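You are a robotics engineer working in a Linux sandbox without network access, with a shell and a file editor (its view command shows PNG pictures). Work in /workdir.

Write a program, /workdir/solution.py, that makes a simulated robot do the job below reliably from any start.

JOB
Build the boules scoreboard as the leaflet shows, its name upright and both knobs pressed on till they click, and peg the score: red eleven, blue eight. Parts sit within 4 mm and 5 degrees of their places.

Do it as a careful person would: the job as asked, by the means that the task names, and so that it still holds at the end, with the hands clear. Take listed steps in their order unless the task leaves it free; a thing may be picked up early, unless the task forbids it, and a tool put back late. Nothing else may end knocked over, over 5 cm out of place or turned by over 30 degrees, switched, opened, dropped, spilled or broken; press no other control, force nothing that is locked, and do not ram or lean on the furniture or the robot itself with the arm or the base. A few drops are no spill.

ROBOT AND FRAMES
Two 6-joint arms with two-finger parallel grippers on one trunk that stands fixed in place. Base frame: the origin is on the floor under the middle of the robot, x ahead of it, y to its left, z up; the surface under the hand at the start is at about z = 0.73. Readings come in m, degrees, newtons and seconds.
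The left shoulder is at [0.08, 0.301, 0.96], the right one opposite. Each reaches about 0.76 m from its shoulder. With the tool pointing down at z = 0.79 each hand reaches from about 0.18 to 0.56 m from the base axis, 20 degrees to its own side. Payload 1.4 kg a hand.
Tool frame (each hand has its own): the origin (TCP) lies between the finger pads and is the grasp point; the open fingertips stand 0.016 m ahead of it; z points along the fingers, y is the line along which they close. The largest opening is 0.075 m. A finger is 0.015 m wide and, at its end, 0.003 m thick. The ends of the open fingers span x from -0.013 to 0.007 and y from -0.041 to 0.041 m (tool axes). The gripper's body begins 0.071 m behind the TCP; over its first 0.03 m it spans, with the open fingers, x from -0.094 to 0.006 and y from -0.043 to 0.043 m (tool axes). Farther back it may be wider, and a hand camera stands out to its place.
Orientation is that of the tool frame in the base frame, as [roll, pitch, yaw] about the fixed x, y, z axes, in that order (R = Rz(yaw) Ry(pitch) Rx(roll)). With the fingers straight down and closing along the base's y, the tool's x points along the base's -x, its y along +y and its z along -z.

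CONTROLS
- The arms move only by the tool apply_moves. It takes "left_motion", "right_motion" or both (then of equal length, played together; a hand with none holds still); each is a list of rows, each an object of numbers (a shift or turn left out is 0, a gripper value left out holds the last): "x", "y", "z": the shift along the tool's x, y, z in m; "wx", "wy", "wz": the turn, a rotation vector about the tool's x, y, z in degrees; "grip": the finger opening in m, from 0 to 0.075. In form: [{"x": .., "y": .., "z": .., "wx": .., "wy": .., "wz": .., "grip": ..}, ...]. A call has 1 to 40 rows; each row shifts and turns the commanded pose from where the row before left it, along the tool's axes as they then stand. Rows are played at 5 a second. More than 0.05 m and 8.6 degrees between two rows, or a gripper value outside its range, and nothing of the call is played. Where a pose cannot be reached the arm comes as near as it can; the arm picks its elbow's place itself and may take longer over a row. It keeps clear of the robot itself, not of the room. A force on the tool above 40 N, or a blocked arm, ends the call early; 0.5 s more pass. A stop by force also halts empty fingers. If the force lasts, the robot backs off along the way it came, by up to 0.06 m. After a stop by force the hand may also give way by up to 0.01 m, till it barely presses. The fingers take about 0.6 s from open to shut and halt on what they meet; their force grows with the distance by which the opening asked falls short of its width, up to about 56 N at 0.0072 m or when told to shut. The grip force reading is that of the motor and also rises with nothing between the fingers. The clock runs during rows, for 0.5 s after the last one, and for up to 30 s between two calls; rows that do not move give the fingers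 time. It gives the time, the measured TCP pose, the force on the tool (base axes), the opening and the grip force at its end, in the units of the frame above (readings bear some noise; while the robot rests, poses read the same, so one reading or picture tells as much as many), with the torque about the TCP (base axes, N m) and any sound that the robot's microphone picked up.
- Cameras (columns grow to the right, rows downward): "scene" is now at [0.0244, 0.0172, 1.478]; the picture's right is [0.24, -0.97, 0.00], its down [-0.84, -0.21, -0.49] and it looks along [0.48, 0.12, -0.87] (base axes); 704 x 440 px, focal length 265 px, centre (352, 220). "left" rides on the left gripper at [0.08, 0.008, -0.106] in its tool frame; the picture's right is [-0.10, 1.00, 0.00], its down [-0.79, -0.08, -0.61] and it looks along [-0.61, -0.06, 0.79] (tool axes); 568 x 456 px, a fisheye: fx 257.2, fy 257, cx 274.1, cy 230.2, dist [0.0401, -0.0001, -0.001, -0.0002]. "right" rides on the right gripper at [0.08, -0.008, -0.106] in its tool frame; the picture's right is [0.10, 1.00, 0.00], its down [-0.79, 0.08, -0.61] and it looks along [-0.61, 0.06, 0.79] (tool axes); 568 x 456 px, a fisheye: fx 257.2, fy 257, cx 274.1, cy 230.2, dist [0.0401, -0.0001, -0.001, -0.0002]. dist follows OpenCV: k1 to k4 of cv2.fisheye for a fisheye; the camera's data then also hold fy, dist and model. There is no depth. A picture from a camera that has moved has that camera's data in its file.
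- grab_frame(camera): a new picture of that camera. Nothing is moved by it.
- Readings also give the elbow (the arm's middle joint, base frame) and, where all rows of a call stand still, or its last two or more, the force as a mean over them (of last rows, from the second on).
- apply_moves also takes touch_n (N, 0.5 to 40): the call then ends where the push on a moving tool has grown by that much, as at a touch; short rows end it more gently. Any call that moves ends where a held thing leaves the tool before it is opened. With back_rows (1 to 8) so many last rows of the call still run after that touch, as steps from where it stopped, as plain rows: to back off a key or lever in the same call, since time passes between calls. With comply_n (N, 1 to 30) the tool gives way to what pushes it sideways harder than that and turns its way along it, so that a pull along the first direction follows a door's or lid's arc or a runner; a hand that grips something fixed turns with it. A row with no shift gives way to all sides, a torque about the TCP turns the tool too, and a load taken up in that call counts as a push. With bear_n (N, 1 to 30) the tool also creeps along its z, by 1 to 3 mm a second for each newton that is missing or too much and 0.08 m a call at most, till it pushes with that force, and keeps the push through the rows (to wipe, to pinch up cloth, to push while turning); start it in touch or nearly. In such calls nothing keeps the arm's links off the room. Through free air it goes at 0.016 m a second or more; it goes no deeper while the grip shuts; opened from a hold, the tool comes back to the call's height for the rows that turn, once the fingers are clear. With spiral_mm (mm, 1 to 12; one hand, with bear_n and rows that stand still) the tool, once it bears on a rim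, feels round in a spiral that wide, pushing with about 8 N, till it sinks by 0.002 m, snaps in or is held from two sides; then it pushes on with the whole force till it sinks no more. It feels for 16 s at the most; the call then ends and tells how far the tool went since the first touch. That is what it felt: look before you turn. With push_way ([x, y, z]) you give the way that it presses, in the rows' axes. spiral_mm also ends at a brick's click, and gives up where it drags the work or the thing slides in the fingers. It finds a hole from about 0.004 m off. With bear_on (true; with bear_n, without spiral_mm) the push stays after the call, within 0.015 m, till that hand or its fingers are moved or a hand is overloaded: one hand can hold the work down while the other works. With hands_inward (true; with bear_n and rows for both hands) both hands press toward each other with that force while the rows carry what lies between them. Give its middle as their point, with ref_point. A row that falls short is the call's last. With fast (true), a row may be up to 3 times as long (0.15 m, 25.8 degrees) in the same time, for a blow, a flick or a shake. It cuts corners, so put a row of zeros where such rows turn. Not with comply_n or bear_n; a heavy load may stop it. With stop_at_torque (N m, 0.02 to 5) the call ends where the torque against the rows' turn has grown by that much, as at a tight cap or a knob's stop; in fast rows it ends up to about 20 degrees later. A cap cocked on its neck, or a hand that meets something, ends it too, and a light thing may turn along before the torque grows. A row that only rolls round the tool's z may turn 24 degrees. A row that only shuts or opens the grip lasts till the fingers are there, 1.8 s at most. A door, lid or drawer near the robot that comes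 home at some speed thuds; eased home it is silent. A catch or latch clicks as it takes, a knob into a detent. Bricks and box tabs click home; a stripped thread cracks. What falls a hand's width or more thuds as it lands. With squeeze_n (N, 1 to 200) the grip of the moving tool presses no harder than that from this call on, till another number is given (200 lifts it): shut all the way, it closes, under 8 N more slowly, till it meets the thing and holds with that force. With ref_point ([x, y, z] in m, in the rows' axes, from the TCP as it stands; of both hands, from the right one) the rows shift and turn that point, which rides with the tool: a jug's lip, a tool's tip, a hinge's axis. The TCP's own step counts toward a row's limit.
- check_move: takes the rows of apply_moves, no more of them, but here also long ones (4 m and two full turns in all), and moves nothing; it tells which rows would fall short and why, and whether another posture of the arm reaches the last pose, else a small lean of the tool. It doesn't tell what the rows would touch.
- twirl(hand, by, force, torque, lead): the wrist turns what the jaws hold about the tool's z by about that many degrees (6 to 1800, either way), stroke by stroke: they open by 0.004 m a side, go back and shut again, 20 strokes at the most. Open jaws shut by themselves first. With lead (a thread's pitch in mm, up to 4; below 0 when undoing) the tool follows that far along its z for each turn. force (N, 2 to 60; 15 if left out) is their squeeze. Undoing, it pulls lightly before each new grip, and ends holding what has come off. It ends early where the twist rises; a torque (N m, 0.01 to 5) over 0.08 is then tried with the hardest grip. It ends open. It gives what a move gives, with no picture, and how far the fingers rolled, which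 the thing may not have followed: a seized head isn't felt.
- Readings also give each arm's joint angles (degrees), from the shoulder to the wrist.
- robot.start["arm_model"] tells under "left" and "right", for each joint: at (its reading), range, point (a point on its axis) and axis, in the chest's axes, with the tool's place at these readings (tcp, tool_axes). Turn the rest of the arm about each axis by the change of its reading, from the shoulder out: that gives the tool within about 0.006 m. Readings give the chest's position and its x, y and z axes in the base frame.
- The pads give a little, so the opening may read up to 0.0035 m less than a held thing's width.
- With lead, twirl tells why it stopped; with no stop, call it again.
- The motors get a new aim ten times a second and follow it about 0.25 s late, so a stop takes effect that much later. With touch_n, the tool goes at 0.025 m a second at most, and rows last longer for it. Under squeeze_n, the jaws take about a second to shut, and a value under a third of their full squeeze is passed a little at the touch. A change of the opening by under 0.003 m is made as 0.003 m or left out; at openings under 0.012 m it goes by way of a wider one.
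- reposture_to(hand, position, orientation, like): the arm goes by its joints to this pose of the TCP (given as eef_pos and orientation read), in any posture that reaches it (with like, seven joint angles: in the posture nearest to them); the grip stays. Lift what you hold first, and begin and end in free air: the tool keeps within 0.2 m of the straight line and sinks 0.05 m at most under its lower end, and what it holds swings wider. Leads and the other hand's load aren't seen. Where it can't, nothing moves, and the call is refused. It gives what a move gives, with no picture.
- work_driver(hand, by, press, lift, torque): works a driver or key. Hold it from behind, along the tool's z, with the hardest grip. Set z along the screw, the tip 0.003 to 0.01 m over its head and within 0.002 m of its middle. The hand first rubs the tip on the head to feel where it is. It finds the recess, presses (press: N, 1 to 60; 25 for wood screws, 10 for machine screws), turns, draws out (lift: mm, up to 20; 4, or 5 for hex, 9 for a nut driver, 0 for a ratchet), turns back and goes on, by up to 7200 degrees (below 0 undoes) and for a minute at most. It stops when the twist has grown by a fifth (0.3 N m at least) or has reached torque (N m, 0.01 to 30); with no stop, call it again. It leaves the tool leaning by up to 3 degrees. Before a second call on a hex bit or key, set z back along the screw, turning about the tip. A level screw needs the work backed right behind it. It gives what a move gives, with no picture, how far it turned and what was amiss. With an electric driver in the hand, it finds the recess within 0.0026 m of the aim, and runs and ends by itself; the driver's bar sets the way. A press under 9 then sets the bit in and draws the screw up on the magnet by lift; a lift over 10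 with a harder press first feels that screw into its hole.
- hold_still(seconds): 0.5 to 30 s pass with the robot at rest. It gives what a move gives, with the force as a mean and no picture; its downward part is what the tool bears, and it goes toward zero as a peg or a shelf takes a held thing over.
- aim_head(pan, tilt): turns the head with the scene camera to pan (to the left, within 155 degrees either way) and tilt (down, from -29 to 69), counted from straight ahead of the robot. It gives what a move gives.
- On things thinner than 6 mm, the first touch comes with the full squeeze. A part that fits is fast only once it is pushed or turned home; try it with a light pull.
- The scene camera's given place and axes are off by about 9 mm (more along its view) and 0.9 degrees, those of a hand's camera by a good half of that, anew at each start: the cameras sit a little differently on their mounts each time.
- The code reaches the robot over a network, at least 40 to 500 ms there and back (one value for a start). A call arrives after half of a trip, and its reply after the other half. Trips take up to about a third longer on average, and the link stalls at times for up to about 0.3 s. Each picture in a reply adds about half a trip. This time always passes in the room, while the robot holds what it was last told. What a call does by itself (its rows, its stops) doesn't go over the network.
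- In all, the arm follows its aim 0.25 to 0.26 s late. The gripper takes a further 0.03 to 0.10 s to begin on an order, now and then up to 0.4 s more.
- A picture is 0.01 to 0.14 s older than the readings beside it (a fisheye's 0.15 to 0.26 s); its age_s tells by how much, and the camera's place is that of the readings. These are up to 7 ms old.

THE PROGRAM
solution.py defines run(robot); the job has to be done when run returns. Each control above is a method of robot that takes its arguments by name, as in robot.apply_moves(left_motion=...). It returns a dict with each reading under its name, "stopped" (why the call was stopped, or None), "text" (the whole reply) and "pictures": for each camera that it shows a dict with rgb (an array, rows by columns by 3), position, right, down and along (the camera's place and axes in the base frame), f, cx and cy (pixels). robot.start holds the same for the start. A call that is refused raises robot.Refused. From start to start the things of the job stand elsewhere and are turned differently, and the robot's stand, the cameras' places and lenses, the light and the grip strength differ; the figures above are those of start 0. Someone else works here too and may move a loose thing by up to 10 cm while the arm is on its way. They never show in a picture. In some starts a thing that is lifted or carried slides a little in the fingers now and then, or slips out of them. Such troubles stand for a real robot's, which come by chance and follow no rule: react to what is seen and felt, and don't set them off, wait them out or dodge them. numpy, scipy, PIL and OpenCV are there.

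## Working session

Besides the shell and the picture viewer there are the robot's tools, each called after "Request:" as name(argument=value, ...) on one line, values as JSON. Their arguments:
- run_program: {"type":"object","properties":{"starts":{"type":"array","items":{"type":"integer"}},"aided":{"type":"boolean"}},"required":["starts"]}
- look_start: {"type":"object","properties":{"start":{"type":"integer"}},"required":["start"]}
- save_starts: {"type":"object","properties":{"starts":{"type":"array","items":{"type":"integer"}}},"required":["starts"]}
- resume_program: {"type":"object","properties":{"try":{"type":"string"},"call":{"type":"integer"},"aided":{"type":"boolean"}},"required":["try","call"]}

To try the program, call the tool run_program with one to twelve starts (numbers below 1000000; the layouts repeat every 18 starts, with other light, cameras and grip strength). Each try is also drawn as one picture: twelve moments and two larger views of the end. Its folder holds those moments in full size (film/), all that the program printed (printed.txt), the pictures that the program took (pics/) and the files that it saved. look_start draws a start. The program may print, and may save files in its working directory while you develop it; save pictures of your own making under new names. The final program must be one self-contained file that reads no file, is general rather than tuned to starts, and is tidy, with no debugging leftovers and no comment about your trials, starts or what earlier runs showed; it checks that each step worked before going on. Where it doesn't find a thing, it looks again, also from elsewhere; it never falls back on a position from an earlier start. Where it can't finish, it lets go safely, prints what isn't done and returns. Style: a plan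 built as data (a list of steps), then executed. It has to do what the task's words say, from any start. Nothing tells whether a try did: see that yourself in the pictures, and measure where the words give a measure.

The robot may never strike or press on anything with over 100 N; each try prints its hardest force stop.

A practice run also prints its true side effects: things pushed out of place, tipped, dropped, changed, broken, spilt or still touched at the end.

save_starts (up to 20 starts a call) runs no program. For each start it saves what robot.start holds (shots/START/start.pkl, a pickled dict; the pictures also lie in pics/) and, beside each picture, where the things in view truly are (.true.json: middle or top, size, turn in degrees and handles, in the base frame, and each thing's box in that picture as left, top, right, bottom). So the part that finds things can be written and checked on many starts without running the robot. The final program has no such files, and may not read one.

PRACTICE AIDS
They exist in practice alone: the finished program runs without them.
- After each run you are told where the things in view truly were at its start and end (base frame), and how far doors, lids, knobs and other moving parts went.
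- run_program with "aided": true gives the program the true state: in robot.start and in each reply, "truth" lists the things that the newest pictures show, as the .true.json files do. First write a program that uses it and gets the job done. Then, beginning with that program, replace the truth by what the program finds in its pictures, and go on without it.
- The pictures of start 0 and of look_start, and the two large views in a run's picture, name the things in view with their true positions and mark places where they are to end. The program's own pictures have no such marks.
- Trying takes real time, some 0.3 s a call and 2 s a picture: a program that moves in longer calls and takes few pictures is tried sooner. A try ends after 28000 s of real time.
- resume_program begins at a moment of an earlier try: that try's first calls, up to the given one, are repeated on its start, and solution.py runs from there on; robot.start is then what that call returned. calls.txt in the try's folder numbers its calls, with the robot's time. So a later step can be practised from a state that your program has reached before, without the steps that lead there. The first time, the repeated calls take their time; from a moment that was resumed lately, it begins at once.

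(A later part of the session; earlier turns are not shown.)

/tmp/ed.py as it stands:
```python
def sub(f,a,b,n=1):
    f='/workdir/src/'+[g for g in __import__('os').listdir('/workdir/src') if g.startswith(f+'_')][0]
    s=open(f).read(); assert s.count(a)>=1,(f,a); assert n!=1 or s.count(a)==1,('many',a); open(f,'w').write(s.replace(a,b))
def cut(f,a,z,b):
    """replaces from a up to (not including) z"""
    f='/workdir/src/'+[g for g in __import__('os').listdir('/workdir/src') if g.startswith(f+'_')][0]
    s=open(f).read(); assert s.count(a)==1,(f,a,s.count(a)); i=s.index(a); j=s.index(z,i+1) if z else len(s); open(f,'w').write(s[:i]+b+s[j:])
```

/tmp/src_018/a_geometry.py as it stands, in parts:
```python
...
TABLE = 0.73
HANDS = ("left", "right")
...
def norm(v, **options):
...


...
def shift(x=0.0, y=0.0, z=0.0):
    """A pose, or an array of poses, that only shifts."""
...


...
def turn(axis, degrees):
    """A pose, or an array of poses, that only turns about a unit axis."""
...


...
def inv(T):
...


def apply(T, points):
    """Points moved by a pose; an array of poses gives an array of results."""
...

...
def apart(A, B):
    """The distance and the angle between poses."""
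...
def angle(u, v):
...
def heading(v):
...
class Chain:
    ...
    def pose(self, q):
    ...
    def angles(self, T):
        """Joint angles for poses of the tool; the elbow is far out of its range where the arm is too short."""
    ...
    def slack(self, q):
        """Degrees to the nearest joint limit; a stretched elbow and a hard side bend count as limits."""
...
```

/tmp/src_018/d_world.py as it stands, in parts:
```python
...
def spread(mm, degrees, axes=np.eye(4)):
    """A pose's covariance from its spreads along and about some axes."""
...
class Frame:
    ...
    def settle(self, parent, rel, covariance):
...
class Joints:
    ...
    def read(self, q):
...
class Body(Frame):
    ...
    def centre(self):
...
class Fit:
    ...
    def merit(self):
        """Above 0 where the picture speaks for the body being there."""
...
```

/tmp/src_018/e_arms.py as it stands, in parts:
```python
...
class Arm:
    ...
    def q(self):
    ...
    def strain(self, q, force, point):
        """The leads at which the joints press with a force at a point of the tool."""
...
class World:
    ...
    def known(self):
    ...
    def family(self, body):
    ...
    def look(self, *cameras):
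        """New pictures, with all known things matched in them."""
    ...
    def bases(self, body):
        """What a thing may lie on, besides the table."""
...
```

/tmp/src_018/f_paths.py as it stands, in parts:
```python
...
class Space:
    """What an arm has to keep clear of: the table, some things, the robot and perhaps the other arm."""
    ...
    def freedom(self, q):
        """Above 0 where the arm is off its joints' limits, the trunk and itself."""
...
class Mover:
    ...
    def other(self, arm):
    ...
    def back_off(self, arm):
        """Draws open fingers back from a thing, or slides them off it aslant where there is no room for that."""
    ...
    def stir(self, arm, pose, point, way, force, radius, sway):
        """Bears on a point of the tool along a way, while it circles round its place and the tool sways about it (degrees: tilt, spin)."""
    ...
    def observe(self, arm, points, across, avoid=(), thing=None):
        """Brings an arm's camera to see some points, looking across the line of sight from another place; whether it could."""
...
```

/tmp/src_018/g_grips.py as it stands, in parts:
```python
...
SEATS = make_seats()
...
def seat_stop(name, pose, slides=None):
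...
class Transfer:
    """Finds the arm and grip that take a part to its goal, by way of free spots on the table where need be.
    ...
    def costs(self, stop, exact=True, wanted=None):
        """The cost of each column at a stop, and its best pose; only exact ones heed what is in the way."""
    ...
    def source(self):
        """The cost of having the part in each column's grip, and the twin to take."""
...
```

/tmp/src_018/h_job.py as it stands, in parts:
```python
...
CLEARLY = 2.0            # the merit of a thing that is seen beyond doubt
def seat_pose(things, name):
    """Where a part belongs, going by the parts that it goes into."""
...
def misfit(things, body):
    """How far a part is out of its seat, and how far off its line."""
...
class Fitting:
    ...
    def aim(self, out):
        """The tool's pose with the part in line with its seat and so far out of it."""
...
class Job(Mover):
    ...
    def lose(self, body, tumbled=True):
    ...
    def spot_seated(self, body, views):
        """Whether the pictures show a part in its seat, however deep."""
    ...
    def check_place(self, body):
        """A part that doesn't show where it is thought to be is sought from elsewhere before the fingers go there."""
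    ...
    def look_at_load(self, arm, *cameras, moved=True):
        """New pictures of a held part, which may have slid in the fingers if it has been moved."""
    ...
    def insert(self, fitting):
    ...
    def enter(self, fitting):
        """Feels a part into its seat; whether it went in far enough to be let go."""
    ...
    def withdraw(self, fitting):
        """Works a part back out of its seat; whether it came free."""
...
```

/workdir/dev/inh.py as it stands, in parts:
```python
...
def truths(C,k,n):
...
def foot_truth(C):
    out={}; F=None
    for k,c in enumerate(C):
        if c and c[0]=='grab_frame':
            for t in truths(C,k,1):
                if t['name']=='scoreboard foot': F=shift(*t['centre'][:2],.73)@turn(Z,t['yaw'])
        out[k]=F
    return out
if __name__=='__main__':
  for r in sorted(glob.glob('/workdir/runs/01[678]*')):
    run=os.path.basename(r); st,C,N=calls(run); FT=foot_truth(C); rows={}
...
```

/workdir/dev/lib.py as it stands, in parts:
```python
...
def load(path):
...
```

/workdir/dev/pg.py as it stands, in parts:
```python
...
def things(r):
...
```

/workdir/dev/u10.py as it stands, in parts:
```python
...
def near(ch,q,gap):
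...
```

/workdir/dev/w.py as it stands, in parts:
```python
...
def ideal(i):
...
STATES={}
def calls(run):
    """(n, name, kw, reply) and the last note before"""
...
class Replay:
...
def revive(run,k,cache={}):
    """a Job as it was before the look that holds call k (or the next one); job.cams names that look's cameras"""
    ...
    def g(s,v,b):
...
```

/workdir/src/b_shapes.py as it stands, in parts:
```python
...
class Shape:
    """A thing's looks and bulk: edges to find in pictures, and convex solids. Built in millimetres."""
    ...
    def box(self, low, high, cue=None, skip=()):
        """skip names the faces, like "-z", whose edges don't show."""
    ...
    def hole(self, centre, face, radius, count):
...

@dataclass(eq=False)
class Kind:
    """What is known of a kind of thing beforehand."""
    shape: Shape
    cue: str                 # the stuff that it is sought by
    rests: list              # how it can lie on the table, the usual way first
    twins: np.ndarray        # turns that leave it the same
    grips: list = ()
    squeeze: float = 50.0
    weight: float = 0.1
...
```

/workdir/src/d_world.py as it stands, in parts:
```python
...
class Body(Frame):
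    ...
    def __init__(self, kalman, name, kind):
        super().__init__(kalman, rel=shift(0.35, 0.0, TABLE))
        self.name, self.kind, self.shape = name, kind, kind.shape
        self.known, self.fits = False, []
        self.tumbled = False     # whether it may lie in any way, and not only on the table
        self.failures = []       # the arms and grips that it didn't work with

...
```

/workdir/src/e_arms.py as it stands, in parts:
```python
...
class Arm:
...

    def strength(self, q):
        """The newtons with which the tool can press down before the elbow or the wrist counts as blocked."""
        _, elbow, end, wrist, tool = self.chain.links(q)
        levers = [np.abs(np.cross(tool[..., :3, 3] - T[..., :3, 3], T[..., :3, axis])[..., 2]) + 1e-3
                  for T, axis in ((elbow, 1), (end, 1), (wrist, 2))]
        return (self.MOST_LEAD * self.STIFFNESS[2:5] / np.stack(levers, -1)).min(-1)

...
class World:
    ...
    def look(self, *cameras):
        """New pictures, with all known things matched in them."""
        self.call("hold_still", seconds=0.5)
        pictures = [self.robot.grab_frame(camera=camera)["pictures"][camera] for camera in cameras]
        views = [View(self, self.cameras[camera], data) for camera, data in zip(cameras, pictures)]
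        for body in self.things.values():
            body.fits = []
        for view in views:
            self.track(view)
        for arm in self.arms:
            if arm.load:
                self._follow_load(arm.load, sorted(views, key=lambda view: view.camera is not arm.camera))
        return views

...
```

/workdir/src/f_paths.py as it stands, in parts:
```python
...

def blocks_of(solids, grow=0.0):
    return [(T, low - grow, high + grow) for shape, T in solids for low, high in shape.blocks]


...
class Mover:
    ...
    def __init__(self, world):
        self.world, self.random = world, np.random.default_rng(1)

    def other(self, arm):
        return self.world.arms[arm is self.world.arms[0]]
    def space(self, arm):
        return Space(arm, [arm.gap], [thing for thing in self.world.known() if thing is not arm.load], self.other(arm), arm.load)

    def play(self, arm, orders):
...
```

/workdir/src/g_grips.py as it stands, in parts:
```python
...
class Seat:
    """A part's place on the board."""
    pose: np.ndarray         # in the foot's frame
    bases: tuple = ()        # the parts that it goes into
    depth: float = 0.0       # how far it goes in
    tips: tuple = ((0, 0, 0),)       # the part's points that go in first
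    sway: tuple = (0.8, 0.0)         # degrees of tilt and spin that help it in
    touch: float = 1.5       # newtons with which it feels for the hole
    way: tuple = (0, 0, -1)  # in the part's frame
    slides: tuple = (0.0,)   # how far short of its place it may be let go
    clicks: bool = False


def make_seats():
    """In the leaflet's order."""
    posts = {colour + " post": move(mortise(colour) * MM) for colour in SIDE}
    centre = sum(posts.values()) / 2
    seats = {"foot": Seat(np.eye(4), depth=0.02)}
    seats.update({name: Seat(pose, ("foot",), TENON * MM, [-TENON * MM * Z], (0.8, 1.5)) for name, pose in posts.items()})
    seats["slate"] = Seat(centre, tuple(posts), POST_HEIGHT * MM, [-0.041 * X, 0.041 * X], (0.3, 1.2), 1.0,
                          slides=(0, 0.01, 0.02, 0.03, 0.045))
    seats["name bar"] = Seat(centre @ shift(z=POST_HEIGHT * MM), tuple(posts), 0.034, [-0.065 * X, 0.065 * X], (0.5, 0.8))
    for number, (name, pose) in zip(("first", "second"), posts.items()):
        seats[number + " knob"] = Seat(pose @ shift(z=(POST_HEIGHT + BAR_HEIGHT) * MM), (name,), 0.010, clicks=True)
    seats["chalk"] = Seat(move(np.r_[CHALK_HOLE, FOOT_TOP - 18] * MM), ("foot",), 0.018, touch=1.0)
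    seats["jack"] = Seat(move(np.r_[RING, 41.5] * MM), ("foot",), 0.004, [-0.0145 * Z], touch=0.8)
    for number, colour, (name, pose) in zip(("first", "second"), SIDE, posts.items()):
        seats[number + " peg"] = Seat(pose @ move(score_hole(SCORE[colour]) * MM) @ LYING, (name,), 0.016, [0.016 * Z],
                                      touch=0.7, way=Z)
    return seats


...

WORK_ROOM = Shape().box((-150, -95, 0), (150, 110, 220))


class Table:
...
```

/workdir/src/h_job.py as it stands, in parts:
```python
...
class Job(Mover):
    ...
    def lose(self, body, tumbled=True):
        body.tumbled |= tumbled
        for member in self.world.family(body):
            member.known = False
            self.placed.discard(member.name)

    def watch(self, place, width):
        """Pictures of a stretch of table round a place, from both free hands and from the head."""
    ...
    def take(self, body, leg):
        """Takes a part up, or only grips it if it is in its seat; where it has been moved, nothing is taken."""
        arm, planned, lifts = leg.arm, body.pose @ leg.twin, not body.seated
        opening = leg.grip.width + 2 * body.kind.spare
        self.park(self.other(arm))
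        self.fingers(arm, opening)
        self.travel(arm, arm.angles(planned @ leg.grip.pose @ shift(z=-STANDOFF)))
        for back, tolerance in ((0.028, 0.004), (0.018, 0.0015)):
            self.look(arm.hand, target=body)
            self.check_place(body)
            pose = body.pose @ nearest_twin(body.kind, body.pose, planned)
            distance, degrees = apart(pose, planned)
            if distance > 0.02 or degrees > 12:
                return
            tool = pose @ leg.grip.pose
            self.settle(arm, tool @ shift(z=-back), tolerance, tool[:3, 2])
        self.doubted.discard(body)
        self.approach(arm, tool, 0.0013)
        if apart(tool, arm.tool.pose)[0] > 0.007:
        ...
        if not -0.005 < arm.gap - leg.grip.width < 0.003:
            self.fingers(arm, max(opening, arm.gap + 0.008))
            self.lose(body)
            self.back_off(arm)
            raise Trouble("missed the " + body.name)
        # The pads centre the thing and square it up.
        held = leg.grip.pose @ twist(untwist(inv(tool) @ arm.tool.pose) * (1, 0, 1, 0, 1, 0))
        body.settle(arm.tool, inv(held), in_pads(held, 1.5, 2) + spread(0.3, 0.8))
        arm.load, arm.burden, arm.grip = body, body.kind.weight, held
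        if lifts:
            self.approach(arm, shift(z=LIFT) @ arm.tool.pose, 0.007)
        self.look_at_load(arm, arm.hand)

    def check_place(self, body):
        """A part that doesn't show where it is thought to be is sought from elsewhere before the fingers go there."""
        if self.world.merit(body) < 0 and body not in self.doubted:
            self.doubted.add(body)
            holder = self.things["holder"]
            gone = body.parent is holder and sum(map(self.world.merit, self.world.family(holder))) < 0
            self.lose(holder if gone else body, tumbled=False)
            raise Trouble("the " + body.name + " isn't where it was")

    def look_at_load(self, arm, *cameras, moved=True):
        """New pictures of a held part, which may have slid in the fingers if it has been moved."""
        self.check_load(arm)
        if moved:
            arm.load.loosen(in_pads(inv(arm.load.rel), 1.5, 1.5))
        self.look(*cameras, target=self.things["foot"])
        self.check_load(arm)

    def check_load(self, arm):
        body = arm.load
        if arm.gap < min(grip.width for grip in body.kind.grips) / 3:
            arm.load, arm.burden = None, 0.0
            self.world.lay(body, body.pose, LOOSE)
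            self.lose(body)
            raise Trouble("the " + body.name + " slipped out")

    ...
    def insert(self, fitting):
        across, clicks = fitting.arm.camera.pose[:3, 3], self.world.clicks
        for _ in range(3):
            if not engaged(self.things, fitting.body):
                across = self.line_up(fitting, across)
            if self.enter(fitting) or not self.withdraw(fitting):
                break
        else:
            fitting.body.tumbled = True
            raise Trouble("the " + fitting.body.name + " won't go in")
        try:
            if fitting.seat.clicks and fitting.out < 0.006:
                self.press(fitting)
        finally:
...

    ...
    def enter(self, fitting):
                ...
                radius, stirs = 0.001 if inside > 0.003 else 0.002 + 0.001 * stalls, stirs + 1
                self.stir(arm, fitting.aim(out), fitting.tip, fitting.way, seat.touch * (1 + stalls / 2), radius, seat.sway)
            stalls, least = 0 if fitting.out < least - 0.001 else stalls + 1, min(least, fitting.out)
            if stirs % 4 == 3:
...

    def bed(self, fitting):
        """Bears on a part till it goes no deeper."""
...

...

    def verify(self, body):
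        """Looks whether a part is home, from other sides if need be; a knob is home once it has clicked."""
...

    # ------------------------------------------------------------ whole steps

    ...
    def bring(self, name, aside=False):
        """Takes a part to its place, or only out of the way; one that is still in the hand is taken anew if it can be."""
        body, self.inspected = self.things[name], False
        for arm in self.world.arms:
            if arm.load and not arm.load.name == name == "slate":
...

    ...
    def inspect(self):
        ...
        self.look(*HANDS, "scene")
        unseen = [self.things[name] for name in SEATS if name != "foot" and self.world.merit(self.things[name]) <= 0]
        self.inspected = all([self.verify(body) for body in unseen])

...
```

```bash
cd /workdir/dev; cat > /tmp/n44.py <<'E'
import sys; sys.path.insert(0,'/workdir/dev')
from w import *
job=revive('018_start44',586); job.world.look(*job.cams); w=job.world; b=w.things['second peg']
for n,t in w.things.items():
    if not t.seated: print(n,t.centre.round(3),round(heading(t.pose[:3,0])),t.tumbled)
print([a.chain.base for a in w.arms])
goal=seat_stop(b.name,seat_pose(w.things,b.name))
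for res in (3,0,-2):
    T=Transfer(w.arms,b,w.known(),res); s=T.source()[0]; g=T.costs(goal)[0]; gr=T.costs(goal,False)[0]; n=len(s)//2
    print(res,'source',np.isfinite(s[:n]).sum(),np.isfinite(s[n:]).sum(),'goal',np.isfinite(g[:n]).sum(),np.isfinite(g[n:]).sum(),'rough',np.isfinite(gr[:n]).sum(),np.isfinite(gr[n:]).sum(),'both',np.isfinite(s+g).sum())
    print('  goal grips',[(k//n,(T.grips[k%n][:3,3]*1e3).round().tolist(),T.grips[k%n][2,2].round(2),g[k].round(1)) for k in np.nonzero(np.isfinite(g))[0]][:8])
    print('  src grips',[(k//n,(T.grips[k%n][:3,3]*1e3).round().tolist(),T.grips[k%n][2,2].round(2),s[k].round(1)) for k in np.nonzero(np.isfinite(s))[0]][:8])
E
python /tmp/n44.py
```

```text
foot [ 0.399 -0.021  0.743] -121 False
holder [ 0.579 -0.082  0.741] 80 False
leaflet [0.572 0.157 0.774] -92 False
second peg [ 0.198 -0.076  0.737] -58 False
[array([0.0601, 0.3001, 0.9602]), array([ 0.0601, -0.2999,  0.9602])]
3 source 0 0 goal 6 43 rough 90 207 both 0
  goal grips [(np.int64(0), [0.0, 7.0, -18.0], np.float64(0.77), np.float64(1.4)), (np.int64(0), [0.0, 9.0, -19.0], np.float64(0.77), np.float64(1.3)), (np.int64(0), [0.0, 10.0, -19.0], np.float64(0.77), np.float64(1.3)), (np.int64(0), [0.0, 7.0, -15.0], np.float64(0.77), np.float64(1.9)), (np.int64(0), [0.0, 9.0, -16.0], np.float64(0.77), np.float64(1.8)), (np.int64(0), [0.0, 10.0, -16.0], np.float64(0.77), np.float64(1.8)), (np.int64(1), [0.0, 6.0, -19.0], np.float64(0.64), np.float64(2.6)), (np.int64(1), [0.0, 7.0, -18.0], np.float64(0.57), np.float64(2.6))]
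  src grips []
0 source 0 0 goal 6 56 rough 90 219 both 0
  goal grips [(np.int64(0), [0.0, 7.0, -18.0], np.float64(0.77), np.float64(1.4)), (np.int64(0), [0.0, 9.0, -19.0], np.float64(0.77), np.float64(1.3)), (np.int64(0), [0.0, 10.0, -19.0], np.float64(0.77), np.float64(1.3)), (np.int64(0), [0.0, 7.0, -15.0], np.float64(0.77), np.float64(1.9)), (np.int64(0), [0.0, 9.0, -16.0], np.float64(0.77), np.float64(1.8)), (np.int64(0), [0.0, 10.0, -16.0], np.float64(0.77), np.float64(1.8)), (np.int64(1), [0.0, 7.0, -18.0], np.float64(0.77), np.float64(3.3)), (np.int64(1), [0.0, 9.0, -19.0], np.float64(0.77), np.float64(3.4))]
  src grips []
-2 source 0 0 goal 6 59 rough 102 219 both 0
  goal grips [(np.int64(0), [0.0, 7.0, -18.0], np.float64(0.77), np.float64(1.4)), (np.int64(0), [0.0, 9.0, -19.0], np.float64(0.77), np.float64(1.3)), (np.int64(0), [0.0, 10.0, -19.0], np.float64(0.77), np.float64(1.3)), (np.int64(0), [0.0, 7.0, -15.0], np.float64(0.77), np.float64(1.9)), (np.int64(0), [0.0, 9.0, -16.0], np.float64(0.77), np.float64(1.8)), (np.int64(0), [0.0, 10.0, -16.0], np.float64(0.77), np.float64(1.8)), (np.int64(1), [0.0, 7.0, -18.0], np.float64(0.77), np.float64(2.7)), (np.int64(1), [0.0, 9.0, -19.0], np.float64(0.77), np.float64(2.6))]
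  src grips []
```

```bash
cd /workdir; grep -n "second peg" runs/018_start44/trace.txt | head -12 | cut -c1-150; cd dev; python - <<'E'
from inh import *
st,C,N=calls('018_start44'); last=None
for k,c in enumerate(C):
    if c and c[0]=='grab_frame':
        p=[(t['centre'],t['yaw']) for t in truths(C,k,1) if t['name']=='score peg' and t['centre'][0]<0.3 and t['centre'][2]<0.75]
        if p and p!=last: print(k,p); last=p
E
```

```text
12:   6   20   38   search second peg False 
14:  11   37   61   lose second peg tumbled=False
17:  11   37   64   search second peg False 
19:  16   49   83   lose second peg tumbled=False
22:  16   49   85   search second peg False 
24:  21   59  105   lose second peg tumbled=False
25:  21   59  118   search second peg True [198.29 -75.97]
473: 587 1690 2697  place second peg
474: 587 1690 2697   bring second peg
475: 587 1690 2699    ! bring NoGrip('no grip takes the second peg to its place')
476: 587 1690 2699   ! place NoGrip('no grip takes the second peg to its place')
477: 587 1690 2699  place second peg
6 [([0.205, -0.065, 0.737], -58.0)]
```

```bash
cd /workdir/dev; cat > /tmp/n44.py <<'E'
import sys; sys.path.insert(0,'/workdir/dev')
from w import *
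job=revive('018_start44',586); job.world.look(*job.cams); w=job.world; b=w.things['second peg']
for name in ('second peg','first knob'):
  b=w.things[name]; rest=b.kind.rests[0]; b.parent=None
  for y in (0,-0.065,-0.15,-0.3):
    for res in (0,-3):
        row=[]
        for x in (0.17,0.18,0.19,0.2,0.21,0.22,0.24):
            c=[]
            for yaw in (-58,32,122,212) if 'peg' in name else (0,):
                b.rel=shift(x,y,TABLE)@turn(Z,yaw)@rest
                s=Transfer(w.arms,b,w.known(),res).source()[0]; c.append(np.isfinite(s).sum())
            row.append('/'.join(map(str,c)))
        print(name,y,res,row)
b=w.things['second peg']
b.rel=shift(.205,-.065,TABLE)@turn(Z,-58)@b.kind.rests[0]
T=Transfer(w.arms,b,w.known(),0); s,tw=T.source(); n=len(s)//2
for k in np.nonzero(np.isfinite(s))[0][:6]:
    tool=b.pose@b.kind.twins[tw[k]]@T.grips[k%n]; a=w.arms[k//n]; q=a.angles(tool); print(k//n,s[k].round(1),tool[:3,2].round(2),q.round(),a.chain.slack(q).round(1),Space(a,[.03],[]).freedom(q).round(4))
print(a.chain.low,a.chain.high)
E
python /tmp/n44.py
```

```text
second peg 0 0 ['0/0/0/0', '0/0/0/0', '0/0/0/0', '0/0/0/0', '0/0/0/0', '0/0/4/0', '7/8/12/6']
second peg 0 -3 ['0/0/0/0', '0/0/0/0', '0/0/0/0', '0/0/0/0', '0/0/2/0', '0/0/4/0', '12/10/13/10']
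second peg -0.065 0 ['0/0/0/0', '0/0/0/0', '0/0/0/0', '0/0/0/0', '0/0/0/0', '0/8/0/5', '0/14/0/8']
second peg -0.065 -3 ['0/0/0/0', '0/0/0/0', '0/0/0/0', '0/0/0/0', '0/3/0/0', '0/8/0/8', '0/15/0/12']
second peg -0.15 0 ['0/0/0/0', '0/0/0/0', '0/0/0/0', '0/0/0/0', '0/1/0/0', '0/8/0/7', '0/26/0/20']
second peg -0.15 -3 ['0/0/0/0', '0/0/0/0', '0/0/0/0', '0/0/0/0', '0/4/0/1', '0/11/0/8', '0/34/0/26']
second peg -0.3 0 ['0/0/0/0', '0/0/0/0', '0/0/0/0', '0/0/3/0', '4/2/7/0', '8/8/11/8', '16/25/19/21']
second peg -0.3 -3 ['0/0/0/0', '0/0/0/0', '0/0/0/0', '1/0/4/0', '6/4/8/2', '10/12/12/9', '18/27/20/26']
first knob 0 0 ['0', '0', '0', '1', '3', '6', '22']
first knob 0 -3 ['0', '0', '1', '2', '3', '8', '28']
first knob -0.065 0 ['0', '0', '0', '0', '4', '8', '26']
first knob -0.065 -3 ['0', '0', '1', '2', '5', '9', '34']
first knob -0.15 0 ['0', '0', '0', '1', '2', '3', '18']
first knob -0.15 -3 ['0', '0', '0', '1', '3', '4', '27']
first knob -0.3 0 ['0', '0', '1', '1', '3', '3', '17']
first knob -0.3 -3 ['0', '0', '1', '2', '3', '3', '20']Traceback (most recent call last):
  File "/tmp/n44.py", line 21, in <module>
    print(a.chain.low,a.chain.high)
          ^
NameError: name 'a' is not defined
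```

```bash
cd /workdir/dev; cat fake.py; python - <<'E'
from inh import *
import pickle
L=pickle.load(open('layouts.pkl','rb')); print(type(L), type(L[0]), [type(x) for x in L[0]] if isinstance(L[0],tuple) else '')
E
```

```text
"""A kinematic stand-in: perfect arms, no pictures. Tests the planning."""
from w import *
import traceback
class FakeRobot:
    class Refused(Exception): pass
    def __init__(s,start):
        s.start=start; s.cmd={h:read_pose(start,h) for h in HANDS}; s.gap={h:OPEN for h in HANDS}; s.width=0; s.t=0
    def reply(s):
        r={'stopped':None,'text':'','clock':s.t}
        for h in HANDS:
            r[h+'_eef_pos']=s.cmd[h][:3,3]; r[h+'_orientation']=Rotation.from_matrix(s.cmd[h][:3,:3]).as_euler('xyz',degrees=True); r[h+'_finger_gap']=s.gap[h]; r[h+'_gripper_force']=0; r[h+'_force']=np.zeros(3)
        return r
    def apply_moves(s,**k):
        for h in HANDS:
            for row in k.get(h+'_motion',[]):
                v=[row.get(n,0) for n in ('x','y','z','wx','wy','wz')]
                assert norm(v[:3])<=0.05 and norm(v[3:])<=8.6, v
                s.cmd[h]=s.cmd[h]@twist(np.r_[v[:3],np.radians(v[3:])]); s.t+=0.2
                if 'grip' in row: s.gap[h]=row['grip'] or s.width
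        s.t+=0.5
        return s.reply()
    def hold_still(s,seconds): s.t+=seconds; return s.reply()
def fake_job(i,jog=None):
    w=ideal(i); r=FakeRobot(w.robot.start); w.robot=r; Arm.FRICTION=np.full(6,1e-6); Arm.strain=lambda *a:np.zeros(6)
    job=Job(w); job.log=[]
    for a in w.arms: a.read(r.reply())
    if not w.things['leaflet'].known: w.things['leaflet'].rel=shift(0.7,0.25,.73)@turn(Z,-90)@shift(y=-.096); w.things['leaflet'].known=True
    def look(*c,**k):
        r.t+=1; job.looks+=len(c)
        for b in w.known(): b.fits=[Fit(0,0,0,1,100,0)]
        return []
    job.looks=0; job.look=look
    take=job.take
    def take2(body,leg): r.width=leg.grip.width; job.log.append(body.name[0]+body.name.split()[-1][:2]+':'+leg.arm.hand[0]); return take(body,leg)
    job.take=take2
    def enter(f): job.glide(f.arm,f.aim(f.short)); return True
    job.enter=enter; job.press=lambda f:(setattr(w,'clicks',w.clicks+1),job.log.append('%.0fN'%f.arm.strength(f.arm.q)))
    return job
def site(job,i):
    f='/tmp/site%d.pkl'%i
    if os.path.exists(f) and not os.environ.get('SITE'): job.table.site=pickle.load(open(f,'rb'))
    else: job.table.choose_site(); pickle.dump(job.table.site,open(f,'wb'))
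    job.random=job.table.random=np.random.default_rng(2)
_route=Space.route
def route(s,a,b,r):
    try: return _route(s,a,b,r)
    except NoWay:
        E=np.array([a,b]); print('noway',s.arm.hand,E.round(),s.arm.pose(E)[:,:3,3],'gaps',s.gaps(E),'free',s.freedom(E),flush=True); globals().update(NW=(s,a,b)); raise
Space.route=route
def go(i):
    job=fake_job(i); w=job.world; t0=time.time(); out=''
    try:
        for a in w.arms:
            job.play(a,a.orders(np.linspace(a.q,a.polar(-a.chain.side*heading(a.tool.pose[:3,3]-a.chain.base),0.2,0.99,10),20))); job.park(a)
        job.surveyed=True; job.table=Table(w,job.random); site(job,i); S=job.table.site; out+='(%.2f %.2f) %.0f %.0fs '%(*S[:2,3],heading(S[:3,0]),time.time()-t0)
        if os.environ.get('JOG'):
            n=np.random.default_rng(int(os.environ['JOG'])+i).normal(size=3); job.table.site=S@shift(*n[:2]*0.005)@turn(Z,n[2]*2)
        left=execute(job,PLAN); job.stand_down()
        if left: out+=' FAIL '+left[0].words
    except Trouble as e: out+=' FAIL %r in %s '%(e,[f.name for f in traceback.extract_tb(e.__traceback__)][1:])
    return '%d: %s n=%d %s | robot %.0fs pics %d cpu %.0fs'%(i,out,len(job.log),' '.join(job.log),w.robot.t,job.looks,time.time()-t0)
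if __name__=='__main__':
    from multiprocessing import Pool
    for o in Pool(2).imap(go,[int(a) for a in sys.argv[1:]] or range(18)): print(o,flush=True)
<class 'dict'> <class 'tuple'> [<class 'dict'>, <class 'list'>]
```

```bash
cd /workdir/dev; grep -n "def survey" -A12 lib.py; python - <<'E'
from inh import *
import pickle
L=pickle.load(open('layouts.pkl','rb'))
A={}
for i,(st,T) in L.items(): A.setdefault(i,[]).append((i,T))
for r in sorted(glob.glob('/workdir/runs/01[678]*')):
    run=os.path.basename(r); st,C,N=calls(run); s=int(run.split('start')[1]); T=[]
    for k in range(1,30):
        if C[k][0]=='grab_frame':
            for t in truths(C,k,1):
                if not any(u['name']==t['name'] and norm(np.subtract(u['centre'],t['centre']))<0.012 for u in T): T.append(t)
    A[s%18].append((s,T)); STATES.pop(run)
pickle.dump(A,open('allstarts.pkl','wb'))
for i in sorted(A):
    print(i,end=': ')
    for s,T in A[i]:
        f=[t for t in T if t['name']=='scoreboard foot'][0]; near=min((t for t in T if 'peg' in t['name'] or 'knob' in t['name']),key=lambda t:t['centre'][0])
        print('[%d foot %.0f %.0f y%.0f near %s %.0f %.0f]'%(s,f['centre'][0]*1e3,f['centre'][1]*1e3,f['yaw'],near['name'][-3:],near['centre'][0]*1e3,near['centre'][1]*1e3),end=' ')
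    print()
E
```

```text
12:def survey(i):
13-    start,T=pickle.load(open('/workdir/dev/layouts.pkl','rb'))[i]
14-    if not any(t['name']=='slate holder' for t in T):
15-        a,b=(np.array([t['centre'] for t in T if t['name']==n][0]) for n in ('slate','jack ball')); d=(b-a)[:2]/np.linalg.norm((b-a)[:2])
16-        T=T+[dict(name='slate holder',centre=[*(a[:2]+0.055*d),0.741],yaw=np.degrees(np.arctan2(d[1],d[0])),foot_top_z=[0.73,0.752])]
17-    return start,[],T
18-def hstack(ims,out='a.png',cols=None,labels=None):
19-    cols=cols or len(ims)
20-    ims=[Image.fromarray(np.ascontiguousarray(i)) if isinstance(i,np.ndarray) else i for i in ims]
21-    w=max(i.width for i in ims);h=max(i.height for i in ims)
22-    W=Image.new('RGB',(w*cols,h*((len(ims)+cols-1)//cols)))
23-    for k,i in enumerate(ims):
24-        W.paste(i,(w*(k%cols),h*(k//cols)))
0: [0 foot 452 267 y91 near peg 278 112] [18 foot 452 267 y91 near peg 278 112] [36 foot 452 267 y91 near peg 278 112] 
1: [1 foot 491 198 y176 near peg 330 -94] [19 foot 491 198 y176 near peg 330 -94] [37 foot 491 198 y176 near peg 330 -94] 
2: [2 foot 412 149 y-94 near peg 328 -80] [38 foot 412 149 y-94 near peg 328 -80] [56 foot 412 149 y-94 near peg 328 -80] 
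3: [3 foot 574 59 y41 near peg 372 -87] [21 foot 574 59 y41 near peg 372 -87] [39 foot 574 59 y41 near peg 372 -87] 
4: [4 foot 422 125 y-103 near nob 206 -192] [22 foot 422 125 y-103 near nob 206 -192] [40 foot 422 125 y-103 near nob 206 -192] [58 foot 422 125 y-103 near nob 206 -192] 
5: [5 foot 416 458 y-42 near peg 410 170] [23 foot 416 458 y-42 near peg 410 170] [41 foot 416 458 y-42 near peg 410 170] [59 foot 416 458 y-42 near peg 410 170] 
6: [6 foot 419 119 y139 near nob 198 162] [42 foot 419 119 y139 near nob 198 162] [60 foot 419 119 y139 near nob 198 162] 
7: [7 foot 534 159 y-64 near nob 432 -209] [25 foot 534 159 y-64 near nob 432 -209] [43 foot 534 159 y-64 near nob 432 -209] 
8: [8 foot 442 182 y75 near peg 205 -65] [26 foot 442 182 y75 near peg 205 -65] [44 foot 442 182 y75 near peg 205 -65] 
9: [9 foot 382 1 y-91 near nob 239 -119] [45 foot 382 1 y-91 near nob 239 -119] [63 foot 382 1 y-91 near nob 239 -119] 
10: [10 foot 481 152 y64 near peg 300 -103] [46 foot 481 152 y64 near peg 300 -103] 
11: [11 foot 537 209 y-111 near peg 357 66] [29 foot 537 209 y-111 near peg 357 66] [47 foot 537 209 y-111 near peg 357 66] [65 foot 537 209 y-111 near peg 357 66] 
12: [12 foot 426 209 y-70 near peg 268 44] [48 foot 426 209 y-70 near peg 268 44] 
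13: [13 foot 563 117 y-98 near peg 373 -56] [49 foot 563 117 y-98 near peg 373 -56] 
14: [14 foot 609 259 y-72 near nob 360 220] [50 foot 609 259 y-72 near nob 360 220] 
15: [15 foot 453 135 y-95 near peg 255 -92] [33 foot 453 135 y-95 near peg 255 -92] [51 foot 453 135 y-95 near peg 255 -92] 
16: [16 foot 469 66 y177 near peg 265 -93] [52 foot 469 66 y177 near peg 265 -93] 
17: [17 foot 494 115 y101 near peg 251 -202] [35 foot 494 115 y101 near peg 251 -202] [53 foot 494 115 y101 near peg 251 -202] 
```

```bash
cd /workdir/dev; cat /tmp/hb3.txt; cat > /tmp/n44.py <<'E'
import sys; sys.path.insert(0,'/workdir/dev')
from w import *
w=ideal(8); b=w.things['second peg']
for y in (0,-0.065,-0.15,-0.3):
    row=[]
    for x in (0.17,0.18,0.19,0.2,0.21,0.22,0.24):
        c=[]
        for yaw in range(-58,300,45):
            b.rel=shift(x,y,TABLE)@turn(Z,yaw)@b.kind.rests[0]
            s=Transfer(w.arms,b,[]).source()[0]; c.append(np.isfinite(s).sum())
        row.append('/'.join(map(str,c)))
    print(y,row)
b.rel=shift(.205,-.065,TABLE)@turn(Z,-58)@b.kind.rests[0]
T=Transfer(w.arms,b,[],0); s,tw=T.source(); n=len(s)//2
for k in np.nonzero(np.isfinite(s))[0][:8]:
    tool=b.pose@b.kind.twins[tw[k]]@T.grips[k%n]; a=w.arms[k//n]; q=a.angles(tool); print(k//n,T.widths[k%n],s[k].round(1),tool[:3,2].round(2),q.round(),a.chain.slack(q).round(1),Space(a,[.03],[]).freedom(q).round(4))
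print(w.arms[0].chain.low,w.arms[0].chain.high)
E
python /tmp/n44.py
```

```text
0 ['0/0/0/0/0/0/0/0', '0/0/0/6/2/0/0/4', '4/0/4/12/5/0/0/4', '8/0/8/14/8/0/8/12', '12/0/14/19/16/0/12/20', '22/9/30/24/28/12/22/26', '48/72/80/41/50/83/66/35']
-0.065 ['0/0/0/0/0/0/0/0', '0/0/0/4/4/0/0/2', '7/0/4/8/6/0/0/4', '12/0/8/9/16/0/8/8', '20/4/14/12/28/4/12/12', '30/17/26/17/40/20/18/21', '52/80/70/33/64/91/56/27']
-0.15 ['0/0/0/0/0/0/0/0', '0/0/0/4/4/0/0/2', '8/0/4/8/10/0/0/4', '16/0/8/9/20/0/8/8', '24/8/14/12/32/8/12/12', '34/21/20/16/44/26/18/18', '57/88/48/26/72/99/46/23']
-0.3 ['0/0/0/0/0/0/0/0', '0/0/0/4/2/0/0/2', '4/0/4/8/5/0/0/4', '8/0/8/9/8/0/8/8', '12/8/14/12/12/8/12/12', '16/21/20/16/16/26/18/18', '25/76/38/26/26/86/36/23']
0 0.014 3.9 [-0.49 -0.3  -0.82] [48. 53. 98. 35. 56. 78.] 37.5 0.0077
0 0.014 3.9 [-0.49 -0.3  -0.82] [48. 53. 98. 35. 56. 78.] 37.6 0.0089
0 0.014 4.6 [-0.55 -0.34 -0.77] [47. 56. 96. 36. 51. 76.] 32.9 0.019
0 0.014 4.7 [-0.55 -0.34 -0.77] [47. 56. 96. 37. 51. 76.] 32.9 0.0202
0 0.014 4.2 [-0.42 -0.26 -0.87] [ 49.  51. 100.  34.  60.  80.] 37.9 0.0001
0 0.014 3.7 [-0.49 -0.3  -0.82] [48. 54. 98. 35. 56. 78.] 37.6 0.0102
0 0.014 3.7 [-0.49 -0.3  -0.82] [48. 54. 98. 35. 56. 78.] 37.6 0.0114
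0 0.014 4.6 [-0.55 -0.34 -0.77] [47. 56. 96. 37. 51. 75.] 32.9 0.0215
[-148.  -88.    2.  -88.    2. -118.] [173. 118. 175.  88. 178. 118.]
```

```bash
cd /workdir; grep "site" runs/018_start65/trace.txt runs/017_start47/trace.txt runs/016_start29/trace.txt | grep -v clear; n=$(grep -m1 "take slate" runs/018_start65/trace.txt | awk '{print $1}'); W=150 dev/f 65 $n $((n+110)) slat,hold | grep -v "gl \|se[0-9]" | head -70; cd dev; python tt.py 65 $n $((n+110)) slate foot| cut -c1-120; cat /tmp/hb3.txt
```

```text
runs/018_start65/trace.txt:  21   57  450  site [0.44 0.27] -130.0
runs/017_start47/trace.txt:  21   55  357  site [ 0.42 -0.03] -90.0
runs/016_start29/trace.txt:  21   63  395  site [0.48 0.3 ] -119.99999999999999
206 look left,right hold 80/88 slat 80/90 blue post off [0.89 0.49 1.64
206 take slate right grip [-3 0 154] z[0.97 0 -0.26]
208 fingers 22.0 -> 22.1 force 0
211 look right slat 92
214 look right slat 91
220 fingers 0.0 -> 5.6 force 57
223 look right slat 76
223 set_down right
223 put right
226 look right slat 79
230 relax
230 release right
231 fingers 21.6 -> 21.6 force 0
234 look right hold 85 slat 82
234 take slate right grip [3 0 154] z[-0.97 0 -0.26]
235 fingers 22.0 -> 21.6 force 0
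238 look right slat 89
241 look right slat 84
246 fingers 0.0 -> 5.6 force 56
247 REPLY stopped in row 6 (right hand): the held thing left the tool; the commanded pose is now the measured one ['stopped in row 6 (right hand): the
247 ! glide Trouble('stopped in row 6 (right hand): the held thing left the tool; the commanded pose is now the measured one')
247 ! take Trouble('stopped in row 6 (right hand): the held thing left the tool; the commanded pose is now the measured one')
247 lose slate
247 find
247 observe left
249 observe right
254 look left,right,scene hold 72/66/73
254 spot slate False
254 search slate False
254 observe left
255 observe right
260 look left,right,scene hold 63/86/77 s
260 spot slate True
260 take slate right grip [-3 0 154] z[0.97 0 -0.26]
263 fingers 22.0 -> 22.1 force 0
266 look right slat 65
269 look right hold 87 slat 86
272 fingers 0.0 -> 5.6 force 56
275 look right slat 70
275 insert slate short 45 strength 10
277 observe left
281 look left,right hold 83 slat 67/94 slate off [12.25 -0.
285 look left,right hold 84 slat 83/88 slate off [-0.44 -1.
287 enter slate short 45 strength 9
288 stir 1.0N r2 tip [6.2 0.9 150.1] rot [0.3 -2 0]
295 release right
296 fingers 21.6 -> 21.6 force 0
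297 verify slate
300 look left,right hold 68 slat 0 slate off [-0.91 0.8 1.79]
300 spot slate True
300 observe left   thing=slate
304 look left,right slat 69 slate off [2.19 -1.45 20.76] rot [-0.9 -1.18 0.2]
304 observe right   thing=slate
308 look left,right slat 65/72 slate off [2.16 -1.06 20.7] rot [-0.97 -1.22 -0.39]
308 ! insert Trouble("the slate isn't home")
308 take slate left grip [-10 0 148] z[-0.77 0 -0.64]
311 fingers 22.0 -> 22.4 force 0
314 look left slat 25 slate off [2.15 -1.07 20.7] rot [-1 -1.21 -0.16]
314 lose slate tumbled=False
314 ! take Trouble("the slate isn't where it was")
314 find
314 observe left
315 observe right
206 scoreboard foot 426 277 745 y-129 | slate 166 303 86 y28 | slate holder 215 329 13 y28
223 slate 166 304 111 y27
226 slate 176 304 128 y28
234 slate 169 303 94 y27 | slate holder 216 328 13 y28
252 slate 167 302 94 y28 | slate holder 215 327 13 y28
275 slate 168 302 120 y27 | slate holder 216 326 13 y28
280 slate 4 19 296 y1
284 slate -1 17 280 y1
299 slate 1 21 129 y1
```

```bash
sleep 420; cat /tmp/hb3.txt; ls -la /tmp/hb_us2* /tmp/hb_o50*; pgrep -af hb.py
```

```text
-rw-r--r-- 1 agent agent 20068 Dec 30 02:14 /tmp/hb_us2_0.pkl
-rw-r--r-- 1 agent agent 20135 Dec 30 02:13 /tmp/hb_us2_1.pkl
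```

```bash
cd /workdir/dev; for s in 21 25 29; do n=$(grep -m1 "withdraw slate" ../runs/016_start$s/trace.txt | awk '{print $1}'); echo == $s $n; python tt.py 016_start$s $((n-12)) $((n+40)) post slate foot | sed 's/ | slate holder[^|]*//' | cut -c1-130; W=110 ./tr 016_start$s $((n+12)) $((n+34)) | grep -v "se[0-9]" | awk 'NR%2==0' | head -8; done
```

```text
== 21 272
270 scoreboard foot 481 -95 745 y-89 | red post -62 21 117 y0 | blue post 62 21 117 y1 | slate 0 21 115 y0
301 scoreboard foot 481 -95 745 y-90 | red post -62 21 116 y0 | blue post 62 22 116 y1 | slate -2 19 279 y-1
305 slate 1 19 282 y1
285 gl [-0.2 0.4 -5.2] deg 0.1 tip [-0.4 0 64.7] rot [0 0 0.1]
287 gl [0.5 -0.1 -4] deg 0.2 tip [0.2 0.2 77.5] rot [-0.2 -0.1 0.1]
289 gl [0.2 0.2 -4.6] deg 0.2 tip [-0.6 -0.2 92.8] rot [-0.1 0.1 0]
291 gl [-0.6 -0.2 -5.7] deg 0.3 tip [0.1 -1.2 105.1] rot [-0.2 0.1 0.2]
293 gl [-0.9 -0.3 -1.5] deg 0.2 tip [0.1 -0.4 122.5] rot [0.2 0.1 -0.1]
295 gl [-0.5 -0.6 -2] deg 0.3 tip [1.1 -0.8 142.2] rot [-0.1 -0.2 0.1]
297 gl [-0.6 -0.6 -0.9] deg 0.4 tip [1.5 0.2 163.3] rot [0.3 -0.3 0.1]
298 observe right   
== 25 257
247 scoreboard foot 473 140 745 y-81 | red post -63 20 117 y0 | blue post 62 21 117 y0 | slate 0 20 123 y0
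254 red post -63 19 117 y0 | slate 0 19 123 y1
255 slate 0 20 123 y1
275 red post -62 21 116 y0 | blue post 61 22 116 y1 | slate -1 14 283 y2
280 red post -62 21 116 y1 | slate -7 21 281 y-3
290 red post -62 21 117 y0 | slate -5 23 272 y-4
297 red post -62 21 116 y1 | slate -6 23 282 y-4
270 gl [-0.9 0.9 0.2] deg 0.7 tip [-1.3 1.1 148.1] rot [0.7 0.1 -0.1]
272 gl [-1.8 -0.2 3] deg 0.1 tip [-0.1 -1.4 178.1] rot [0.1 0 -0.1]
276 look left,right slate off [0.21 -5.02 178.05] rot [1.02 1.25 5.37]
285 gl [2.1 -1.4 3.2] deg 0.5 tip [0.8 3 166.3] rot [0.4 0.3 -0.1]
286 stir 1.0N r2 tip [0 0.7 165.2] rot [0.3 0.4 0.1]
288 stir 1.5N r3 tip [-0.5 -0.4 166.7] rot [0.1 0.3 0.3]
== 29 279
271 scoreboard foot 479 307 745 y-119 | red post -61 22 116 y-1 | blue post 63 21 116 y0 | slate 2 22 128 y0
272 blue post 63 21 117 y0
278 red post -61 21 117 y-1 | slate 1 20 127 y0
306 red post -61 22 116 y-1 | blue post 62 22 116 y0 | slate -3 19 280 y0
292 gl [1.2 -0.2 -9.5] deg 0.8 tip [1.3 0.9 84.7] rot [-0.2 -0.7 -0.4]
294 gl [1.3 0.6 -7.3] deg 0.3 tip [-0.3 0.8 95.2] rot [-0.1 -0.3 -0.1]
296 gl [0.9 2.3 -5.5] deg 0.3 tip [-1.6 -0.5 108.2] rot [-0.1 -0.3 0]
298 gl [1.1 1.6 -4.9] deg 0.5 tip [-0.6 -0.2 121.8] rot [-0.1 -0.5 0]
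300 gl [3 -0.2 -5.2] deg 0.5 tip [-0.2 2.6 134.5] rot [-0.1 -0.4 -0.2]
302 gl [-0.1 0 3.6] deg 0.2 tip [-0.3 0.3 163.9] rot [0.1 0.1 -0.2]
303 observe left   
310 look left,right slate off [-2.21 -1.49 174.95] rot [0.22 -0.72 0.1]
```

```bash
cat /tmp/hb3.txt; cd /workdir; python - <<'E'
exec(open('/tmp/ed.py').read())
# ghosts
sub('g','''@dataclass(eq=False)
class Ghost:
    """A shape where a thing is going to be."""
    shape: Shape
    pose: np.ndarray


WORK_ROOM = Shape().box((-150, -95, 0), (150, 110, 220))
''','''WORK_ROOM = Shape().box((-150, -95, 0), (150, 110, 220))
BOARD_ROOM = Shape().box((-125, -67, 0), (125, 67, 75)).box((-110, -5, 0), (110, 50, 260))
''')
sub('f','''def blocks_of(solids, grow=0.0):''','''@dataclass(eq=False)
class Ghost:
    """A shape where a thing is going to be, or may still be."""
    shape: Shape
    pose: np.ndarray


def blocks_of(solids, grow=0.0):''')
sub('f','''        self.world, self.random = world, np.random.default_rng(1)
''','''        self.world, self.random = world, np.random.default_rng(1)
        self.ghosts = []         # of lost things
''')
sub('f','''        return Space(arm, [arm.gap], [thing for thing in self.world.known() if thing is not arm.load], self.other(arm), arm.load)
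''','''        things = [thing for thing in self.world.known() if thing is not arm.load]
        return Space(arm, [arm.gap], things + self.ghosts, self.other(arm), arm.load)
''')
sub('h','''        for member in self.world.family(body):
            member.known = False
''','''        for member in self.world.family(body):
            if member.known and self.surveyed:
                self.ghosts.append(Ghost(member.shape, member.pose))
            member.known = False
''')
sub('h','''            arm.load, arm.burden = None, 0.0
            self.world.lay''','''            arm.load, arm.burden, body.known = None, 0.0, False
            self.world.lay''')
sub('h','''            self.check_place(body)
''','''            self.check_place(arm, body)
''')
sub('h','''    def check_place(self, body):''','''    def check_place(self, arm, body):''')
sub('h','''            self.lose(holder if gone else body, tumbled=False)
''','''            self.lose(holder if gone else body, tumbled=False)
            self.back_off(arm)
''')
sub('h','''        body, self.inspected = self.things[name], False
''','''        body, self.inspected, self.ghosts = self.things[name], False, []
''')
# slate
sub('g','''    clicks: bool = False

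''','''    clicks: bool = False
    swing: float = 0.02      # how far its tip may swing aside when it slips in

''')
sub('g','''slides=(0, 0.01, 0.02, 0.03, 0.045))''','''slides=(0, 0.01, 0.02, 0.03, 0.045), swing=0.0015)''')
sub('e','''    def strength(self, q):''','''    def swing(self, way, point):
        """How far aside a point of the tool goes for each newton along a way, when nothing holds against it."""
        give = apply(self.pose(self.q + self.strain(self.q, way, point)), point) - apply(self.pose(self.q), point)
        return norm(np.cross(give, way))

    def strength(self, q):''')
sub('h','''                self.stir(arm, fitting.aim(out), fitting.tip, fitting.way, seat.touch * (1 + stalls / 2), radius, seat.sway)
''','''                force = min(seat.touch, seat.swing / arm.swing(fitting.way, fitting.tip)) * (1 + stalls / 2)
                self.stir(arm, fitting.aim(out), fitting.tip, fitting.way, force, radius, seat.sway)
''')
sub('h','''            if self.enter(fitting) or not self.withdraw(fitting):
                break
''','''            if (self.enter(fitting) and not self.wedged(fitting)) or not self.withdraw(fitting):
                break
            fitting.body.trusted = False
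''')
sub('h','''    def bed(self, fitting):''','''    def wedged(self, fitting):
        """Whether the slate runs beside a groove, which shows in the posts being forced apart."""
        if fitting.body.name != "slate":
            return False
        self.look_at_load(fitting.arm, *HANDS, moved=False)
        return angle(*(self.things[name].pose[:3, 2] for name in fitting.seat.bases)) > 2.8

    def bed(self, fitting):''')
# chalk
sub('d','''        self.failures = [] ''','''        self.trusted = False     # whether it is taken to sit in the fingers as it was gripped, whatever the pictures seem to show
        self.failures = [] ''')
sub('e','''            if arm.load:
                self._follow_load''','''            if arm.load and not arm.load.trusted:
                self._follow_load''')
sub('h','''        arm.load, arm.burden, arm.grip = body, body.kind.weight, held
''','''        arm.load, arm.burden, arm.grip = body, body.kind.weight, held
        # Held chalk looks much like a strip of the table, so pictures of it only count once it has missed its hole.
        body.trusted = body.name == "chalk"
''')
sub('h','''        if moved:
            arm.load.loosen''','''        if moved and not arm.load.trusted:
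            arm.load.loosen''')
# verify
cut('h','    def verify(self, body):','    # ------------------------------------------------------------ whole steps','''    def evidence(self, body):
        """How clearly the newest pictures showed a part all the way in its seat."""
        out, aside = misfit(self.things, body)
        return self.world.merit(body) if out < 0.003 and aside < 0.004 else -CLEARLY

    def verify(self, body):
        """Looks whether a part is home, from other sides if need be; a knob is home once it has clicked."""
        base, seen, evidence = self.things[SEATS[body.name].bases[0]], False, 0.0
        for arm in (None, *self.world.arms):
            if arm:
                self.observe(arm, np.array([body.centre]), self.other(arm).camera.pose[:3, 3], thing=body)
            views = self.look(*HANDS)
            if SEATS[body.name].clicks:
                return body.name in self.placed
            if self.world.merit(body) > 0 or self.spot_seated(body, views):
                seen, evidence = True, max(evidence + self.evidence(body), 0.0)
                if evidence > CLEARLY:
                    body.settle(base, inv(base.pose) @ seat_pose(self.things, body.name), spread(0.4, 0.6))
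                    self.placed.add(body.name)
                    return True
        self.placed.discard(body.name)
        if not seen:
            self.lose(body)
        return False

''')
sub('h','''        unseen = [self.things[name] for name in SEATS if name != "foot" and self.world.merit(self.things[name]) <= 0]
        self.inspected = all([self.verify(body) for body in unseen])''','''        unsure = [self.things[name] for name in SEATS if name != "foot" and self.evidence(self.things[name]) < CLEARLY]
        self.inspected = all([self.verify(body) for body in unsure])''')
E
grep -n "def angle" -A4 src/a_geometry.py; grep -n "class Trouble" -A14 src/a_geometry.py
```

```text
111:def angle(u, v):
112-    return np.degrees(np.arccos(np.clip((unit(u) * unit(v)).sum(-1), -1, 1)))
113-
114-
115-def heading(v):
--
196:    def angles(self, T):
197-        """Joint angles for poses of the tool; the elbow is far out of its range where the arm is too short."""
198-        wrist = apply(T, -self.tool) - self.base
199-        yaw = heading(wrist)
200-        M = turn(Z, -yaw) @ T @ inv(self.AHEAD)
25:class Trouble(Exception):
26-    """A step didn't work this time."""
27-
28-
29-class NoWay(Trouble):
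30-    """No clear way was found, and nothing has moved."""
31-
32-
33-class NoGrip(Trouble):
34-    """No grip takes a part where it has to go."""
35-
36-
37-# ---------------------------------------------------------------- geometry (metres and degrees)
38-
39-def norm(v, **options):
```

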